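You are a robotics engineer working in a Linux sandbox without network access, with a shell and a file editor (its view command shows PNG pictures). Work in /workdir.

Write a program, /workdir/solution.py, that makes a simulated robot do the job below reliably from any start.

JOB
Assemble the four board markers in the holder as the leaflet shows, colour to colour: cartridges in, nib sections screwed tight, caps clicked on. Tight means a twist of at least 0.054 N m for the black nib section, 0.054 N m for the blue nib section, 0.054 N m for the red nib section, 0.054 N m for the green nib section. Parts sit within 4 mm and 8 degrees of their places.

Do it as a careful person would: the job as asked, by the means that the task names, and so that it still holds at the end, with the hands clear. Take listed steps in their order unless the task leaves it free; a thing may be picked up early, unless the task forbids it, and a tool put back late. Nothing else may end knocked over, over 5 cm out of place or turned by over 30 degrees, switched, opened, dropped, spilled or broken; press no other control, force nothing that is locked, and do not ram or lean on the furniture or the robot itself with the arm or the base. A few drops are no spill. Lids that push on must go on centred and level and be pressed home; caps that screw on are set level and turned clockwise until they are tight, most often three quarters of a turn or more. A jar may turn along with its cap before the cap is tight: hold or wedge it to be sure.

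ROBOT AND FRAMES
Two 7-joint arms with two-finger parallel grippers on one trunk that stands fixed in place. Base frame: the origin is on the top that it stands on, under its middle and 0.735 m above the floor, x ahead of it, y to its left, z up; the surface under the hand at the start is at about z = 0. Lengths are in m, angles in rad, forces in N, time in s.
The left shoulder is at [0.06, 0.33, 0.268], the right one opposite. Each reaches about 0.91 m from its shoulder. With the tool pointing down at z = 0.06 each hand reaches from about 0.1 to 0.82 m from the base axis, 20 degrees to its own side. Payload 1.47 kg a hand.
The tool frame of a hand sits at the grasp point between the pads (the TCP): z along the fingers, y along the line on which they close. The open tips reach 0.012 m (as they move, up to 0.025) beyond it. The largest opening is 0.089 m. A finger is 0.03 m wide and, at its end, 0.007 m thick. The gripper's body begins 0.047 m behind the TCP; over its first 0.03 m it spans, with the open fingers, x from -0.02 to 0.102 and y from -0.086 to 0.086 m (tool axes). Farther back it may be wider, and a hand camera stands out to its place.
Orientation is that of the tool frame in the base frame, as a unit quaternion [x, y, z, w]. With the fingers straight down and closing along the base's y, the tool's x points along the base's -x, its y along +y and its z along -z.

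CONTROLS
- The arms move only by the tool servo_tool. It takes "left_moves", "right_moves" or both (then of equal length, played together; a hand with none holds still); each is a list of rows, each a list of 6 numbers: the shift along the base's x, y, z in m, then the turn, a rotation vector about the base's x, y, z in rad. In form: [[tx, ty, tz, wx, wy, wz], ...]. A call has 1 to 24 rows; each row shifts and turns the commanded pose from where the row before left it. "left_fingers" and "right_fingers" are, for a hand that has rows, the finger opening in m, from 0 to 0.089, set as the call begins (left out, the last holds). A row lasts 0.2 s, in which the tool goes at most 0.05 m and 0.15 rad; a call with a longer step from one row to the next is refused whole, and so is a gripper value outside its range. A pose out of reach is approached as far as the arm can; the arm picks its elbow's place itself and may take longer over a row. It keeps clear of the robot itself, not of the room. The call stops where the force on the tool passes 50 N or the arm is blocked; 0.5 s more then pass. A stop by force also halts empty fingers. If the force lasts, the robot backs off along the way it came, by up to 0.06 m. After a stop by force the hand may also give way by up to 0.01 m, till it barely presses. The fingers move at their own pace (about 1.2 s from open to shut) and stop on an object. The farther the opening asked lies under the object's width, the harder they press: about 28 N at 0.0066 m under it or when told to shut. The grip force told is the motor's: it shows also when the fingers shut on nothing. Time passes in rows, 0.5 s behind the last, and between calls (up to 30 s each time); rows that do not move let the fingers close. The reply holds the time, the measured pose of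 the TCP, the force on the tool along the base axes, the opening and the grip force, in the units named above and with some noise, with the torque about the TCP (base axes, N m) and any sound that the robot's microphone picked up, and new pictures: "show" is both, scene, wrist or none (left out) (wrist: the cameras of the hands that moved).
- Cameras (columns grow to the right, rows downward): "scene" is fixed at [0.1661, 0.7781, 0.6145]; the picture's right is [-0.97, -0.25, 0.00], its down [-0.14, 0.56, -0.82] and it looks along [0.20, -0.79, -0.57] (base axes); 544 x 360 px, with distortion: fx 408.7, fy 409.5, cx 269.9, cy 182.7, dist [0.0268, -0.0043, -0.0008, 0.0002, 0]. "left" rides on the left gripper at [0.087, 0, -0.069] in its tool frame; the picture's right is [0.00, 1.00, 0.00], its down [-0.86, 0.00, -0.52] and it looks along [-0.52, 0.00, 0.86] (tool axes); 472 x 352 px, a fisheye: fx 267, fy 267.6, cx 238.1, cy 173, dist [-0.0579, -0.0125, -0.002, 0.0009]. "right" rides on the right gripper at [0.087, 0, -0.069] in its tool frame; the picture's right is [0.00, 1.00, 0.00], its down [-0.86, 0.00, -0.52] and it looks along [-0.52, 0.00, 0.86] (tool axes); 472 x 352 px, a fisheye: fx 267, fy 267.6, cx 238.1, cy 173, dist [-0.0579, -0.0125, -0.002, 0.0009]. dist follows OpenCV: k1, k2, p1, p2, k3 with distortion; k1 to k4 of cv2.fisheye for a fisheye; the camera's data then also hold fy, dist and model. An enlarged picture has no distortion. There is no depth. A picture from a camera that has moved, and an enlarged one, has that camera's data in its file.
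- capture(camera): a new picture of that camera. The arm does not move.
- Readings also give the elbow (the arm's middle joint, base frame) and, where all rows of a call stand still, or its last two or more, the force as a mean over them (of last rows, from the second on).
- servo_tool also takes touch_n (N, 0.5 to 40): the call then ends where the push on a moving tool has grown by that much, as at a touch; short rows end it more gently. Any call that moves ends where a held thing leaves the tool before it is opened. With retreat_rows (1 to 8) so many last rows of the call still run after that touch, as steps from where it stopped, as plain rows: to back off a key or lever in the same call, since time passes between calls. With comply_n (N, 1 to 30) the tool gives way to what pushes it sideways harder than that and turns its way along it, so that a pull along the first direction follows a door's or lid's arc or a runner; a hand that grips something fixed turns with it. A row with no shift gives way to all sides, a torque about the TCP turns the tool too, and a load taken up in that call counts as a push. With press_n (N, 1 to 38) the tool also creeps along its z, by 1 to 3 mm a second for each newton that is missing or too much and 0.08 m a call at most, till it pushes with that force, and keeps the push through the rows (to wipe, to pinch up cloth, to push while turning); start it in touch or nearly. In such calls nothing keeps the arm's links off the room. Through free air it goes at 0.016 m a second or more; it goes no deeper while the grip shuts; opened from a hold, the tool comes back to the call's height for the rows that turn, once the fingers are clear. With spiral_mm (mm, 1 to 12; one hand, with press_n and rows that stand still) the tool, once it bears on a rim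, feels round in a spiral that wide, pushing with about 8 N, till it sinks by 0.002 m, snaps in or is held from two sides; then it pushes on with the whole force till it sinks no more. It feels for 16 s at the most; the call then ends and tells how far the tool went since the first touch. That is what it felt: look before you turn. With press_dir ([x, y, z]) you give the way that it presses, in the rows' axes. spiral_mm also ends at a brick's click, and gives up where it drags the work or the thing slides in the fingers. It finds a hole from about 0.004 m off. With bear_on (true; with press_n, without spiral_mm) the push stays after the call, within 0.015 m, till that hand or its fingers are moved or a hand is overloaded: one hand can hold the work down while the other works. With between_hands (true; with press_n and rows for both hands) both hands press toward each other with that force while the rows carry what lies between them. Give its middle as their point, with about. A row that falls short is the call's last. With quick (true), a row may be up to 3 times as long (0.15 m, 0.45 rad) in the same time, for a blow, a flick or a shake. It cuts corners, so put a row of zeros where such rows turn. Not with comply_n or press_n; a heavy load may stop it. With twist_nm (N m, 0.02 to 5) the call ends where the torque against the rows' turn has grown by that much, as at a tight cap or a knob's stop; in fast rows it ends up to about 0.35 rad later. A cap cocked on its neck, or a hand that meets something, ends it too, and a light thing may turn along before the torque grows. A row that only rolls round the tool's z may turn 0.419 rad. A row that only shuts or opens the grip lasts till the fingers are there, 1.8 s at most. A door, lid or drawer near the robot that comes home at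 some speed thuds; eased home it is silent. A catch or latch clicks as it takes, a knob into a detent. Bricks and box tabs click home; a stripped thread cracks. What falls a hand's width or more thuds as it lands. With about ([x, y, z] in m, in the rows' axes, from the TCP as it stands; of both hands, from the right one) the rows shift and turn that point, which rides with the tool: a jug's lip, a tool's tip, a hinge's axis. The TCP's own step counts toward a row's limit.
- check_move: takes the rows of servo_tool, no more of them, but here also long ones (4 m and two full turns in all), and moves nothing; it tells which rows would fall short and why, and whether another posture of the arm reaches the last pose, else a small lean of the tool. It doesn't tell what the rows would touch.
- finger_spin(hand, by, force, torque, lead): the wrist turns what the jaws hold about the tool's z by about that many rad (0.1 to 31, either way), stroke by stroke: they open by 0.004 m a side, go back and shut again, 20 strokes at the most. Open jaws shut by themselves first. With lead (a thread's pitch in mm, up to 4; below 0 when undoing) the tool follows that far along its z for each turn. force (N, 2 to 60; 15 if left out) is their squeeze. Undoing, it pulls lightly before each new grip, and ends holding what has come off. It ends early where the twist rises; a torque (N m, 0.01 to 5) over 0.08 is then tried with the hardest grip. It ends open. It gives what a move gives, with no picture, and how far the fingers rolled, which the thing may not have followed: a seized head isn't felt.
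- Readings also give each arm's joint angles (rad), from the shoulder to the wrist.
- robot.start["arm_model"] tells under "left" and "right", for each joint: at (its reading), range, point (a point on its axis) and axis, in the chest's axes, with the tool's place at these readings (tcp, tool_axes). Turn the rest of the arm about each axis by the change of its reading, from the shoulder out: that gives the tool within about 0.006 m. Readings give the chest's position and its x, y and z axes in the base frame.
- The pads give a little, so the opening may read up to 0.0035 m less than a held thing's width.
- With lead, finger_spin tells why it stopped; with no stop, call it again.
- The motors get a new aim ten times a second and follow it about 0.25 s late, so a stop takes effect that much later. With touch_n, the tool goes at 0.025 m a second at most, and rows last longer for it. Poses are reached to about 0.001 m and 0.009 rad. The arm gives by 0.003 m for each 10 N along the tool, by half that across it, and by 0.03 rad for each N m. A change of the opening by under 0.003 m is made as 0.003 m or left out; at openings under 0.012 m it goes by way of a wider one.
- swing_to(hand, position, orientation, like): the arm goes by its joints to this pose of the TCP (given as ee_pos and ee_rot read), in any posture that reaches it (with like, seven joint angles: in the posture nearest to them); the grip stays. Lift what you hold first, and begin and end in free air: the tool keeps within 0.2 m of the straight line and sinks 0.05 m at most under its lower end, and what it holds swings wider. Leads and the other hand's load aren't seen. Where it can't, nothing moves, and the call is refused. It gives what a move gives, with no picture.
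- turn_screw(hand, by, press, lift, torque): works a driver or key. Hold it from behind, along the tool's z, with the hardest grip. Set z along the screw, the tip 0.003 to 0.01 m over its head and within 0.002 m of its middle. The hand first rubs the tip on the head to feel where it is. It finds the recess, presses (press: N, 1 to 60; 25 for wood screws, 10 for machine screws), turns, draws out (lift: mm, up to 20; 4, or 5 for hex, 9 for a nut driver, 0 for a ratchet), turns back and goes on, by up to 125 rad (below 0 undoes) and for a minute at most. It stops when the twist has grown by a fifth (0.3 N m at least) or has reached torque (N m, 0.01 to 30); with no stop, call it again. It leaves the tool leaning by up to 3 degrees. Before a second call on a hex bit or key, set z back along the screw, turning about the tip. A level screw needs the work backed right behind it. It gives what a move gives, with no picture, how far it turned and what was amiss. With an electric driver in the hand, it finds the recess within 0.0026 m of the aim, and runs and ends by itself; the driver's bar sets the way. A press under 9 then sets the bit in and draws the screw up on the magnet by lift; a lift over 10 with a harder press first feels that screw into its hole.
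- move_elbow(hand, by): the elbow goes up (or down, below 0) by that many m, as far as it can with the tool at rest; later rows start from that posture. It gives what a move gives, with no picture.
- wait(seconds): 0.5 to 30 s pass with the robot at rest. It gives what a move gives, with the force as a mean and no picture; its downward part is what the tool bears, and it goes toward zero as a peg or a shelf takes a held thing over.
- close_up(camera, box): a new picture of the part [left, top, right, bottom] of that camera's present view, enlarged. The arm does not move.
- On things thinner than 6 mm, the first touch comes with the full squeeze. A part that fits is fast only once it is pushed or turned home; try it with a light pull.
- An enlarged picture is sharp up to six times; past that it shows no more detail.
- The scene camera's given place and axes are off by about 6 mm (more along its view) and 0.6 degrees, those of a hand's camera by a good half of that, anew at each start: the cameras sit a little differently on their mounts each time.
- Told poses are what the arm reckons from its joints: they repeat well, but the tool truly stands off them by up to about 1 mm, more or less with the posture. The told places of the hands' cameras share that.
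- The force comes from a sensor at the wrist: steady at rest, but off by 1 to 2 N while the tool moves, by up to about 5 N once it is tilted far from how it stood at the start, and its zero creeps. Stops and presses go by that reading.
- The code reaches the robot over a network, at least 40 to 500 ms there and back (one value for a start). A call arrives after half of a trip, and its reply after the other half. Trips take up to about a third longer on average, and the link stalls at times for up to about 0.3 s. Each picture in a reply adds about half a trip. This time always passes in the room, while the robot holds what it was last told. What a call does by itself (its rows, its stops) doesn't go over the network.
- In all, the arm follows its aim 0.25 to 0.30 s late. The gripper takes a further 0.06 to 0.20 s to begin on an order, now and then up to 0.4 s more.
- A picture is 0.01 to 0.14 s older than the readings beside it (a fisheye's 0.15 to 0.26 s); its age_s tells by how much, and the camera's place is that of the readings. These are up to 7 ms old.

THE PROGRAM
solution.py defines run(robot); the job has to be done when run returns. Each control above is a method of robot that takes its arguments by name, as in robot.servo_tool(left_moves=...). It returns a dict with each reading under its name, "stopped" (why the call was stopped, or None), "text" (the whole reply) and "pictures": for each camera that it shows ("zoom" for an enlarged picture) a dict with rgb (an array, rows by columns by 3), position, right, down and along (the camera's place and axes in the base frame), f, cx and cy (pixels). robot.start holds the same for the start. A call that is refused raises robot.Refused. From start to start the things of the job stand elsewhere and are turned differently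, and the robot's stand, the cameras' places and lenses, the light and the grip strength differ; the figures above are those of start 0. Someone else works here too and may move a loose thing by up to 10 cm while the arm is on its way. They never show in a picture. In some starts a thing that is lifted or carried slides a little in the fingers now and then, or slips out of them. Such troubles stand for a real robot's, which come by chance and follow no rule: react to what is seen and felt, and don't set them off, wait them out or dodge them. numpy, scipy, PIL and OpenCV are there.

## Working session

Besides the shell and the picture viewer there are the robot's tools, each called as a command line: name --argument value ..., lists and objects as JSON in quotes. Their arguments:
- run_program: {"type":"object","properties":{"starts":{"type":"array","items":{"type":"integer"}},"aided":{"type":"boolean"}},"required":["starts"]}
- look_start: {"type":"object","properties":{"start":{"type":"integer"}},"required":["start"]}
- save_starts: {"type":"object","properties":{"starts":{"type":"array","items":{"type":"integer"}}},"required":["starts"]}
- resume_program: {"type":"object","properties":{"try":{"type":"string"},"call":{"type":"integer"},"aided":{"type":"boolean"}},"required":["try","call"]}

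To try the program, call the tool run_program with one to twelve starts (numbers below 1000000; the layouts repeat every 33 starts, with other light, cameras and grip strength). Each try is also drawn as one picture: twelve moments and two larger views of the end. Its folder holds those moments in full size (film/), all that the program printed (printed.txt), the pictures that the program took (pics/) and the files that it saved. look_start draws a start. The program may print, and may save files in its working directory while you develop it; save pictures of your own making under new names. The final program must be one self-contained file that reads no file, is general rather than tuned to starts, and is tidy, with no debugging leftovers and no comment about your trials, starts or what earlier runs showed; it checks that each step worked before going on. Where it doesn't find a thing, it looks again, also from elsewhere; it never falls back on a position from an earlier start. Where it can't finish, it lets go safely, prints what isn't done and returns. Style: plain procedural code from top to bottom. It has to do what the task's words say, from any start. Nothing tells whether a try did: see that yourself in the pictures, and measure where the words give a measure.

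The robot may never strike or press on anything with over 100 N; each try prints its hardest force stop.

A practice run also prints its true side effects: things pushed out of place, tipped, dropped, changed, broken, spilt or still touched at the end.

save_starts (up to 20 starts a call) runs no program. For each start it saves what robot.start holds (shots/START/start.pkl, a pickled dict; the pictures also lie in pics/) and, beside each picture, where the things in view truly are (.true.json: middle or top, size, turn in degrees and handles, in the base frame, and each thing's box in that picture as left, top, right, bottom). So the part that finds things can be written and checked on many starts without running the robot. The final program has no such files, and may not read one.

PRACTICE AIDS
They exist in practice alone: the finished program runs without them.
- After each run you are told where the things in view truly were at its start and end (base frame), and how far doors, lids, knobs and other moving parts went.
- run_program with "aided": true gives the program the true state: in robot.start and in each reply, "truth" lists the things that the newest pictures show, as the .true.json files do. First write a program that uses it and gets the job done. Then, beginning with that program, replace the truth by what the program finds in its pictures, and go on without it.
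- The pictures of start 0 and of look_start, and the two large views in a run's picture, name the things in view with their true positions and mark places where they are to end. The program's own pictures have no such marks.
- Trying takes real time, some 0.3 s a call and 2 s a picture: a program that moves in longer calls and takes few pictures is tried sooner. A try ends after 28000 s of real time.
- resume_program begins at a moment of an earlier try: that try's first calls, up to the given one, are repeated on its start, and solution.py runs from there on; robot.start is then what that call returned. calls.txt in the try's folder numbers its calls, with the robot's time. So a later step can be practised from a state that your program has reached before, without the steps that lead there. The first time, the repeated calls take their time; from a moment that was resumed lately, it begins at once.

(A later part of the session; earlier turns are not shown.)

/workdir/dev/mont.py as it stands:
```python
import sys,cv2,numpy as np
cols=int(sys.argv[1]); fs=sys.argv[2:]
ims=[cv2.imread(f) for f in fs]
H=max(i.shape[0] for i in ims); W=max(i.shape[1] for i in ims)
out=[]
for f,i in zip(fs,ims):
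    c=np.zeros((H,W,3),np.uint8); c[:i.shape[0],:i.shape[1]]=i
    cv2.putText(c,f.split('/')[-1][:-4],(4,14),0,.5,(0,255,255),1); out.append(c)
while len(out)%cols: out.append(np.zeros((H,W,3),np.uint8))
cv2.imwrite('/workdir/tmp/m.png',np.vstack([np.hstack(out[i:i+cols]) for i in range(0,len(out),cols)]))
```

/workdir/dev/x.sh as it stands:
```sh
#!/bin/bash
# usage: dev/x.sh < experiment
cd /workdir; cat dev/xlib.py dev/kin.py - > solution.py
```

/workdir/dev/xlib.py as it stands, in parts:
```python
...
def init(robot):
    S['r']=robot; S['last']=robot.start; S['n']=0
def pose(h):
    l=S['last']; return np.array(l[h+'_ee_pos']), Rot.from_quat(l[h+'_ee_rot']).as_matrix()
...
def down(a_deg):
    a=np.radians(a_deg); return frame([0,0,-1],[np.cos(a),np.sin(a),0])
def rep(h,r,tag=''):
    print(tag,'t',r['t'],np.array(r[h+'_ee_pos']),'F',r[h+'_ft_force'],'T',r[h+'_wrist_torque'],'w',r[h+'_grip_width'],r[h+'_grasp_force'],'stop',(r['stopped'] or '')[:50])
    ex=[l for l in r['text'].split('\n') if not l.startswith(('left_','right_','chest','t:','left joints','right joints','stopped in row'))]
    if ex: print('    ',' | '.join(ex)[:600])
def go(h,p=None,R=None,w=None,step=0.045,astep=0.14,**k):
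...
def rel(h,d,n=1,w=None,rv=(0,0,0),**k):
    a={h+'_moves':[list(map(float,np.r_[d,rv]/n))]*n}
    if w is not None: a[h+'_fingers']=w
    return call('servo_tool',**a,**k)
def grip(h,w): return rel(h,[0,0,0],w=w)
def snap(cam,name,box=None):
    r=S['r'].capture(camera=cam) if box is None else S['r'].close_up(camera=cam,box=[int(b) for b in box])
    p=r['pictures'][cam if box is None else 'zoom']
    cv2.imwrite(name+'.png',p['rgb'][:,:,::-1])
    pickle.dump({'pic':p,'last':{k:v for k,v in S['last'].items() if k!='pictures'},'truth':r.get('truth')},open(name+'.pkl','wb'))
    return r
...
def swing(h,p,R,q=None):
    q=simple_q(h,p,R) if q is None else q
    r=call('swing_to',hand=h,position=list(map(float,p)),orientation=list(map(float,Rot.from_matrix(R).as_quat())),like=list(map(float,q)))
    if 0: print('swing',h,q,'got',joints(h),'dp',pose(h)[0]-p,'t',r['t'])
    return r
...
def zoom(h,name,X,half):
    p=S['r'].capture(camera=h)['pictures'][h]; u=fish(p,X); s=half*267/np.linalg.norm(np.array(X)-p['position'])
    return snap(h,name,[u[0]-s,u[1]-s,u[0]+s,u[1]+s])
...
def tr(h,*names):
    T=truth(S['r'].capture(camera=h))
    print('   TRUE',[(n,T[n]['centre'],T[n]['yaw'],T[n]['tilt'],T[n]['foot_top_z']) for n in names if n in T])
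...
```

```bash
cd /workdir
sed -n '/^def run/,$p' runs/007_start1/solution.py; cat runs/007_start1/calls.txt | head -50 | tr '\n' ';'; python3 - <<'E'
import json,glob
zs=set()
for i in range(33):
    for f in glob.glob(f'/workdir/shots/{i}/pics/*.true.json'):
        for t in json.load(open(f))['things']:
            if 'barrel' in t['name']: zs.add(t['centre'][2])
print(zs)
E
```

```text
def run(robot):
    init(robot); t0=time.time()
    h='left'
    rep(h,rel(h,[0,0,0.001]),'relax')
    rep(h,rel(h,[0,0,0],rv=(0,0,-0.3),n=6,twist_nm=0.15),'twist')
    print(truth(snap(h,'c0')).get('black barrel'))
    rep(h,rel(h,[0,0,0],rv=(0,0,0.3),n=6,twist_nm=0.15),'twist')
    for i in range(4): rep(h,rel(h,[0,0,0.002]),'pull')
    print(truth(snap(h,'c1')).get('black barrel'))
    rep(h,rel(h,[0,0,-0.012],n=6,touch_n=4),'down')
    grip(h,0.034)
    rel(h,[0,0,0.06],n=2)
    print(truth(snap(h,'c2')).get('black barrel'))
    go(h,[0.487,0.015,0.17],down(180),w=0.028)
    go(h,[0.487,0.015,0.11],step=0.02)
    rep(h,grip(h,0.005),'grip')
    rep(h,rel(h,[0,0,0.11],n=5),'lift')
    go(h,[0.367,0.15,0.225]); go(h,[0.367,0.15,0.215])
    print(truth(snap(h,'c3')).get('black ink cartridge')); snap(h,'c4',[176,90,296,210])
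    for i in range(12):
        r=rel(h,[0,0,-0.01],n=3,touch_n=3); rep(h,r,'down')
        if r['stopped']: break
    print(truth(snap(h,'c5')).get('black ink cartridge'))
    rep(h,grip(h,0.03))
    rel(h,[0,0,0.04],n=2)
    r=snap(h,'c6'); print(truth(r).get('black ink cartridge'),truth(r).get('black barrel'))
    snap(h,'c7',[176,110,296,230])
    print(r['text'], S['last']['text'])
1 3.2 s servo_tool;2 6.1 s servo_tool;3 6.1 s capture;4 6.2 s close_up;5 6.3 s close_up;6 8.0 s servo_tool;7 9.6 s servo_tool;8 10.4 s servo_tool;9 12.1 s servo_tool;10 12.9 s servo_tool;11 14.3 s servo_tool;12 15.1 s servo_tool;13 16.6 s servo_tool;14 17.4 s servo_tool;15 18.3 s servo_tool;16 19.1 s servo_tool;17 20.6 s servo_tool;18 21.4 s servo_tool;19 22.8 s servo_tool;20 23.6 s servo_tool;21 25.1 s servo_tool;22 25.9 s servo_tool;23 27.6 s servo_tool;24 28.4 s servo_tool;25 29.7 s servo_tool;26 30.5 s servo_tool;27 31.9 s servo_tool;28 33.7 s servo_tool;29 33.8 s capture;30 35.3 s servo_tool;31 37.2 s servo_tool;32 37.3 s capture;33 38.8 s servo_tool;34 40.2 s servo_tool;35 40.3 s capture;36 41.8 s servo_tool;37 42.6 s servo_tool;38 42.6 s capture;39 42.7 s close_up;40 43.6 s servo_tool;41 44.4 s servo_tool;42 45.3 s servo_tool;43 46.1 s servo_tool;44 46.9 s servo_tool;45 47.8 s servo_tool;46 48.6 s servo_tool;47 49.4 s servo_tool;48 50.2 s servo_tool;49 51.1 s servo_tool;50 52.0 s servo_tool;{0.055}
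```

```bash
cd /workdir; dev/x.sh <<'E'
def run(robot):
    init(robot); h='left'
    swing(h,[0.33,0.2,0.25],down(0))
    snap(h,'f0'); snap(h,'f1',[60,170,240,350]); snap(h,'f2',[236,170,416,350])
    grip(h,0.036); snap(h,'f3'); snap(h,'f4',[158,130,318,290])
    grip(h,0.0); snap(h,'f5',[178,130,298,250])
    grip(h,0.036)
    go(h,[0.487,0.215,0.16],down(180+90)); go(h,[0.487,0.215,0.095],step=0.02); grip(h,0.012); rel(h,[0,0,0.11],n=4)
    go(h,[0.367,0.15,0.205]); go(h,[0.367,0.15,0.135],step=0.02)
    tr(h,'black barrel'); zoom(h,'g0',[0.367,0.15,0.045],0.025)
    for d in ((0,0),(0.6,0),(1,0),(1.5,0),(2,0),(-0.6,0),(-1,0),(-1.5,0),(-2,0),(0,0.6),(0,1),(0,1.5),(0,2),(0,-0.6),(0,-1),(0,-1.5),(0,-2)):
        p=np.array([0.367,0.15,0.131])+np.r_[d,0]/1000
        go(h,p); go(h,p)
        r=rel(h,[0,0,-0.014],n=7,touch_n=3)
        print(d,pose(h)[0],r['left_ft_force'],bool(r['stopped']))
        go(h,p)
    tr(h,'black barrel','marker holder')
    for d in ((2,0),(0,3),(-3,-2)):
        p=np.array([0.367,0.15,0.131])+np.r_[d,0]/1000
        go(h,p); r=rel(h,[0,0,-0.014],n=7,touch_n=2)
        r=rel(h,[0,0,0],n=4,press_n=4,spiral_mm=5); rep(h,r,'spiral'); tr(h,'black barrel','marker holder')
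        q=pose(h)[0]; q[2]=0.131; go(h,q)
E
```

```text
(no output)
```

run_program --starts '[1]' --aided true

```text
start 1: the program ran to its end; ended at 121 s after 103 calls; force stops 0; side effects: marker black barrel is still touched; picture: runs/026_start1/film.png
truly, at the start (base frame, m): marker holder middle [0.367, 0.075, 0.024], turned -90.0 degrees; black barrel middle [0.487, 0.215, 0.055], turned -90.0 degrees; black ink cartridge middle [0.487, 0.015, 0.06], turned -90.0 degrees; blue barrel middle [0.487, 0.315, 0.055], turned -90.0 degrees; blue ink cartridge middle [0.487, -0.085, 0.06], turned -90.0 degrees; red barrel middle [0.487, 0.165, 0.055], turned -90.0 degrees; red ink cartridge middle [0.487, 0.065, 0.06], turned -90.0 degrees; green barrel middle [0.487, 0.265, 0.055], turned -90.0 degrees; green ink cartridge middle [0.487, -0.035, 0.06], turned -90.0 degrees; black nib section middle [0.306, 0.247, 0.017], turned 110.0 degrees; black marker cap middle [0.309, 0.013, 0.019], turned -73.0 degrees; blue nib section middle [0.181, 0.3, 0.009], turned -170.0 degrees; blue marker cap middle [0.307, 0.316, 0.019], turned -105.0 degrees; red nib section middle [0.133, 0.166, 0.009], turned -84.0 degrees; red marker cap middle [0.318, -0.068, 0.019], turned -72.0 degrees; green nib section middle [0.349, 0.313, 0.017], turned -40.0 degrees
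truly, at the end (base frame, m): marker holder middle [0.366, 0.075, 0.024], turned -90.0 degrees; black barrel middle [0.366, 0.152, 0.09], turned -89.0 degrees; black ink cartridge middle [0.487, 0.015, 0.06], turned -90.0 degrees; blue barrel middle [0.487, 0.315, 0.055], turned -90.0 degrees; blue ink cartridge middle [0.487, -0.085, 0.06], turned -90.0 degrees; red barrel middle [0.487, 0.165, 0.055], turned -90.0 degrees; red ink cartridge middle [0.487, 0.065, 0.06], turned -90.0 degrees; green barrel middle [0.487, 0.265, 0.055], turned -90.0 degrees; green ink cartridge middle [0.487, -0.035, 0.06], turned -90.0 degrees; black nib section middle [0.306, 0.247, 0.017], turned 110.0 degrees; black marker cap middle [0.309, 0.013, 0.019], turned -73.0 degrees; blue nib section middle [0.181, 0.3, 0.009], turned -170.0 degrees; blue marker cap middle [0.307, 0.316, 0.019], turned -105.0 degrees; red nib section middle [0.133, 0.166, 0.009], turned -84.0 degrees; red marker cap middle [0.318, -0.068, 0.019], turned -72.0 degrees; green nib section middle [0.349, 0.313, 0.017], turned -40.0 degrees
   TRUE [('black barrel', [0.367, 0.151, 0.095], -90.0, 0, [0.048, 0.141])]
(0, 0) [0.3672 0.1492 0.1257] [-0.2, -0.7, 0.8] True
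(0.6, 0) [0.3682 0.1502 0.1265] [-0.2, -0.3, 0.8] True
(1, 0) [0.3683 0.1503 0.1267] [-0.1, -0.5, 0.5] True
(1.5, 0) [0.3675 0.1494 0.126 ] [-0.2, -0.4, 0.5] True
(2, 0) [0.3684 0.1501 0.1266] [-0.7, -0.3, 0.4] True
(-0.6, 0) [0.3657 0.1503 0.1261] [0.7, -0.7, 0.3] True
(-1, 0) [0.3665 0.1495 0.1181] [0.2, -0.2, 0.5] False
(-1.5, 0) [0.3661 0.1498 0.1172] [0.4, 0.1, 0.0] False
(-2, 0) [0.3655 0.1494 0.1177] [2.3, -0.2, 0.8] False
(0, 0.6) [0.3665 0.1506 0.1264] [-0.1, 0.0, 0.2] True
(0, 1) [0.3671 0.1501 0.1267] [-0.1, -0.2, 0.4] True
(0, 1.5) [0.3673 0.1516 0.1267] [-0.3, 0.0, 0.3] True
(0, 2) [0.367  0.1514 0.1265] [-0.1, -0.6, 0.7] True
(0, -0.6) [0.3663 0.1492 0.1256] [0.1, 0.4, 0.6] True
(0, -1) [0.367  0.1488 0.1262] [-0.3, 0.3, 0.5] True
(0, -1.5) [0.3664 0.1492 0.1256] [-0.1, 0.5, 0.1] True
(0, -2) [0.3674 0.1483 0.127 ] [-0.3, 0.4, 0.9] True
   TRUE [('black barrel', [0.367, 0.148, 0.09], -90.0, 1, [0.044, 0.137]), ('marker holder', [0.366, 0.075, 0.024], -90.0, 0, [0.008, 0.04])]
spiral t 97.5 [0.3664 0.15   0.1014] F [-0.3, -0.4, 1.0] T [0.05, 0.04, 0.01] w 0.0196 27.9 stop stopped in row 4 (left hand): it sank and bears ag
     the left tool went since the first touch: [-0.0027, -0.0003, -0.0259]
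   TRUE [('black barrel', [0.366, 0.151, 0.061], -90.0, 1, [0.014, 0.107]), ('marker holder', [0.366, 0.075, 0.024], -90.0, 0, [0.008, 0.04])]
spiral t 108.1 [0.3671 0.1499 0.1013] F [0.0, 0.1, 0.8] T [-0.02, 0.04, 0.0] w 0.0196 28.1 stop stopped in row 4 (left hand): it sank and bears ag
     the left tool went since the first touch: [-0.0007, -0.003, -0.026]
   TRUE [('black barrel', [0.367, 0.151, 0.061], -90.0, 1, [0.014, 0.107]), ('marker holder', [0.366, 0.075, 0.024], -90.0, 0, [0.008, 0.04])]
spiral t 120.3 [0.3669 0.1509 0.1015] F [-0.2, 0.0, 1.4] T [-0.05, 0.06, 0.0] w 0.0196 28.5 stop stopped in row 4 (left hand): it sank and bears ag
     the left tool went since the first touch: [0.0018, 0.0031, -0.0255]
   TRUE [('black barrel', [0.366, 0.151, 0.061], -89.0, 2, [0.014, 0.108]), ('marker holder', [0.366, 0.075, 0.024], -90.0, 0, [0.008, 0.04])]
```

```bash
cd /workdir
cd runs/026_start1; python3 ../../dev/mont.py 3 f0.png f1.png f3.png f4.png f5.png g0.png
```

```text
(no output)
```

View /workdir/tmp/m.png

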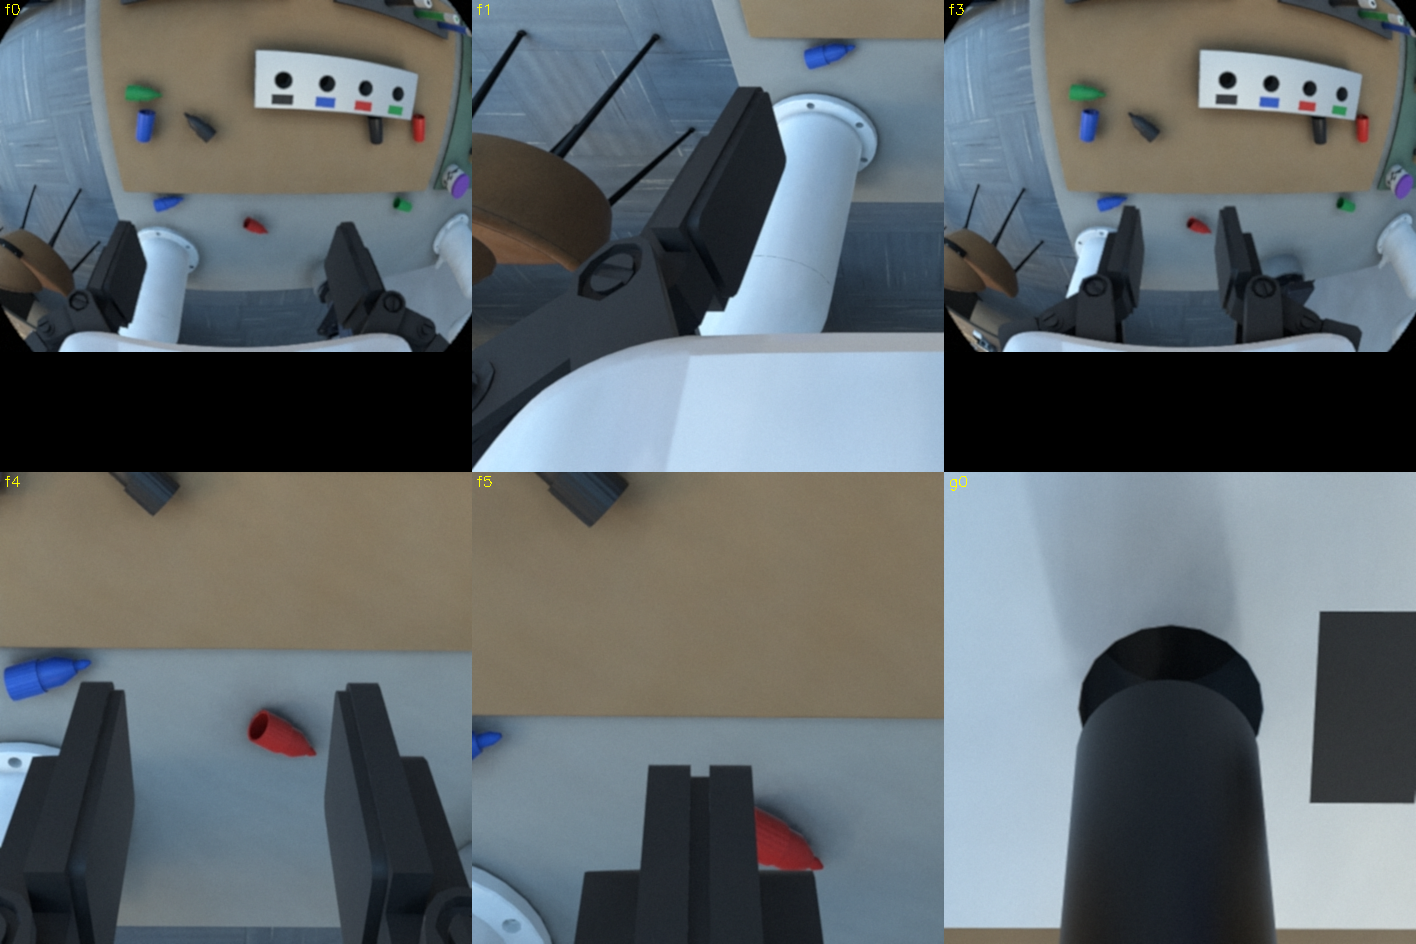

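```bash
cd /workdir; cat > tmp/a.py <<'E'
import json,glob,numpy as np
np.set_printoptions(precision=3,suppress=True,linewidth=200)
for i in range(33):
    T={}
    for f in glob.glob(f'/workdir/shots/{i}/pics/*.true.json'):
        for t in json.load(open(f))['things']: T[t['name']]=t
    h=T.get('marker holder')
    ys={'red barrel':.165,'black barrel':.215,'green barrel':.265,'blue barrel':.315,'red ink cartridge':.065,'black ink cartridge':.015,'green ink cartridge':-.035,'blue ink cartridge':-.085}
    k=[n for n in ys if n in T]
    if not h or not k: print(i,'?',h,k); continue
    a=np.radians(T[k[0]]['yaw']+90); R=np.array([[np.cos(a),-np.sin(a)],[np.sin(a),np.cos(a)]])
    o=np.mean([np.array(T[n]['centre'][:2])-R@[.12,ys[n]-.115] for n in k],0)
    b=np.radians(h['yaw']); u=np.array([np.cos(b),np.sin(b)])
    holes=np.array([h['centre'][:2]+u*s for s in (-.075,-.025,.025,.075)])
    L=(holes-o)@R; inside=np.minimum(.17-np.abs(L[:,0]),.26-np.abs(L[:,1]))
    print(i,'board',o,'holder',h['centre'],h['yaw'],h['tilt'],'holes inside mat by',inside,'d left',np.linalg.norm(holes-[.06,.33],axis=1)[[0,3]])
E
python3 tmp/a.py
```

```text
0 board [0.367 0.115] holder [0.345, -0.037, 0.024] -171.0 0 holes inside mat by [0.118 0.112 0.104 0.074] d left [0.505 0.434]
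1 board [0.367 0.115] holder [0.367, 0.075, 0.024] -90.0 0 holes inside mat by [0.17  0.17  0.17  0.145] d left [0.356 0.451]
2 board [0.367 0.115] holder [0.157, 0.059, 0.016] -91.0 0 holes inside mat by [-0.039 -0.04  -0.04  -0.041] d left [0.219 0.359]
3 board [0.367 0.115] holder [0.293, -0.015, 0.024] -86.0 0 holes inside mat by [0.091 0.094 0.098 0.055] d left [0.353 0.483]
4 board [0.367 0.115] holder [0.408, 0.113, 0.024] -86.0 0 holes inside mat by [0.134 0.131 0.127 0.124] d left [0.371 0.458]
5 board [0.367 0.415] holder [0.332, 0.475, 0.024] -23.0 0 holes inside mat by [0.066 0.112 0.158 0.136] d left [0.268 0.36 ]
6 board [0.317 0.115] holder [0.319, 0.106, 0.024] 97.0 0 holes inside mat by [0.159 0.165 0.169 0.163] d left [0.401 0.291]
7 board [0.367 0.165] holder [0.381, 0.119, 0.024] -90.0 0 holes inside mat by [0.156 0.156 0.156 0.139] d left [0.349 0.43 ]
8 board [0.367 0.115] holder [0.392, 0.135, 0.024] -88.0 0 holes inside mat by [0.148 0.146 0.144 0.142] d left [0.351 0.43 ]
9 board [0.317 0.115] holder [0.252, 0.11, 0.024] 88.0 0 holes inside mat by [0.102 0.104 0.106 0.108] d left [0.351 0.243]
10 board [0.317 0.115] holder [0.311, 0.115, 0.024] -80.0 0 holes inside mat by [0.151 0.16  0.168 0.163] d left [0.277 0.391]
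11 board [0.367 0.165] holder [0.367, 0.125, 0.024] -90.0 0 holes inside mat by [0.17  0.17  0.17  0.145] d left [0.333 0.416]
12 board [0.367 0.165] holder [0.382, 0.071, 0.024] 75.0 0 holes inside mat by [0.094 0.142 0.149 0.136] d left [0.449 0.389]
13 board [0.367 0.115] holder [0.308, -0.117, 0.024] 176.0 0 holes inside mat by [0.023 0.026 0.03  0.033] d left [0.556 0.475]
14 board [0.367 0.115] holder [0.216, -0.085, 0.024] 15.0 0 holes inside mat by [-0.053 -0.005  0.043  0.079] d left [0.442 0.457]
15 board [0.351 0.124] holder [0.35, 0.083, 0.024] -92.0 0 holes inside mat by [0.17  0.17  0.17  0.144] d left [0.339 0.432]
16 board [0.367 0.115] holder [0.41, 0.157, 0.024] -95.0 0 holes inside mat by [0.12  0.125 0.129 0.134] d left [0.37  0.423]
17 board [0.367 0.115] holder [0.367, 0.075, 0.024] -90.0 0 holes inside mat by [0.17  0.17  0.17  0.145] d left [0.356 0.451]
18 board [0.367 0.115] holder [0.374, 0.233, 0.024] 53.0 0 holes inside mat by [0.132 0.162 0.122 0.082] d left [0.311 0.361]
19 board [0.367 0.415] holder [0.346, 0.395, 0.024] -95.0 0 holes inside mat by [0.156 0.151 0.147 0.142] d left [0.324 0.28 ]
20 board [0.367 0.115] holder [0.367, 0.075, 0.024] -90.0 0 holes inside mat by [0.17  0.17  0.17  0.145] d left [0.356 0.451]
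21 board [0.342 0.116] holder [0.342, 0.077, 0.024] -89.0 0 holes inside mat by [0.17  0.17  0.17  0.146] d left [0.332 0.433]
22 board [0.367 0.115] holder [0.367, 0.075, 0.024] -90.0 0 holes inside mat by [0.17  0.17  0.17  0.145] d left [0.356 0.451]
23 board [0.336 0.118] holder [0.334, 0.134, 0.024] -58.0 0 holes inside mat by [0.129 0.155 0.158 0.132] d left [0.269 0.407]
24 board [0.367 0.115] holder [0.343, 0.037, 0.024] -156.0 0 holes inside mat by [0.125 0.169 0.123 0.077] d left [0.439 0.388]
25 board [0.367 0.415] holder [0.396, 0.301, 0.024] 103.0 0 holes inside mat by [0.073 0.122 0.147 0.158] d left [0.367 0.322]
26 board [0.367 0.115] holder [0.353, -0.037, 0.024] -95.0 0 holes inside mat by [0.163 0.133 0.083 0.033] d left [0.419 0.526]
27 board [0.367 0.165] holder [0.348, 0.247, 0.024] -76.0 0 holes inside mat by [0.105 0.145 0.157 0.169] d left [0.27  0.343]
28 board [0.367 0.115] holder [0.334, 0.256, 0.024] -94.0 0 holes inside mat by [0.044 0.094 0.135 0.132] d left [0.279 0.307]
29 board [0.367 0.115] holder [0.367, 0.03, 0.024] -73.0 0 holes inside mat by [0.148 0.163 0.151 0.103] d left [0.365 0.496]
30 board [0.367 0.415] holder [0.263, 0.399, 0.024] 72.0 0 holes inside mat by [0.043 0.058 0.074 0.089] d left [0.18  0.266]
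31 board [0.348 0.113] holder [0.261, -0.024, 0.024] -13.0 0 holes inside mat by [0.008 0.056 0.105 0.106] d left [0.361 0.461]
32 board [0.329 0.122] holder [0.324, 0.102, 0.024] 82.0 0 holes inside mat by [0.153 0.161 0.169 0.163] d left [0.395 0.315]
```

```bash
cd /workdir
python3 - <<'E'
import pickle,numpy as np
np.set_printoptions(precision=3,suppress=True,linewidth=200)
L=[];R=[];Q=[];F=[]
for i in range(33):
    s=pickle.load(open(f'/workdir/shots/{i}/start.pkl','rb'))
    L.append(s['left_ee_pos']);R.append(s['right_ee_pos']);Q.append(s['left_joint angles']+s['right_joint angles'])
    p=s['pictures']['left']; F.append([p['f'],p['cx'],p['cy'],*p['rgb'].shape[:2],*p['dist']])
for a in (L,R,Q,F): print(np.min(a,0),np.max(a,0))
print({k:(v if k!='rgb' else v.dtype) for k,v in p.items()}); print(s.keys())
print(pickle.load(open('/workdir/runs/026_start1/f4.pkl','rb'))['pic'].keys())
E
```

```text
[0.068 0.274 0.259] [0.483 0.73  0.365]
[ 0.384 -0.077  0.261] [0.551 0.08  0.363]
[-1.51  -1.    -0.838  2.    -0.677  1.19  -2.796  0.101 -0.229 -0.037  1.412 -0.204  1.203 -2.583] [ 1.401 -0.239  1.105  2.344  0.367  1.721  2.85   0.826  0.414  0.515  2.119  0.012  1.531 -2.238]
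[267.    238.1   173.    352.    472.     -0.058  -0.013  -0.002   0.001] [267.    238.1   173.    352.    472.     -0.058  -0.013  -0.002   0.001]
{'position': array([0.322, 0.395, 0.403]), 'right': array([-0.   ,  1.   , -0.001]), 'down': array([0.855, 0.001, 0.519]), 'along': array([ 0.519, -0.   , -0.855]), 'f': 267.0, 'cx': 238.1, 'cy': 173.0, 'fy': 267.6, 'dist': array([-0.058, -0.013, -0.002,  0.001]), 'model': 'fisheye', 'age_s': 0.229, 'rgb': dtype('uint8')}
dict_keys(['stopped', 'text', 't', 'left_ee_pos', 'left_ee_rot', 'left_ft_force', 'left_wrist_torque', 'left_grip_width', 'left_grasp_force', 'left_joint angles', 'left_elbow', 'right_ee_pos', 'right_ee_rot', 'right_ft_force', 'right_wrist_torque', 'right_grip_width', 'right_grasp_force', 'right_joint angles', 'right_elbow', 'chest position', 'chest axes', 'pictures', 'arm_model'])
dict_keys(['position', 'right', 'down', 'along', 'f', 'cx', 'cy', 'age_s', 'rgb'])
```

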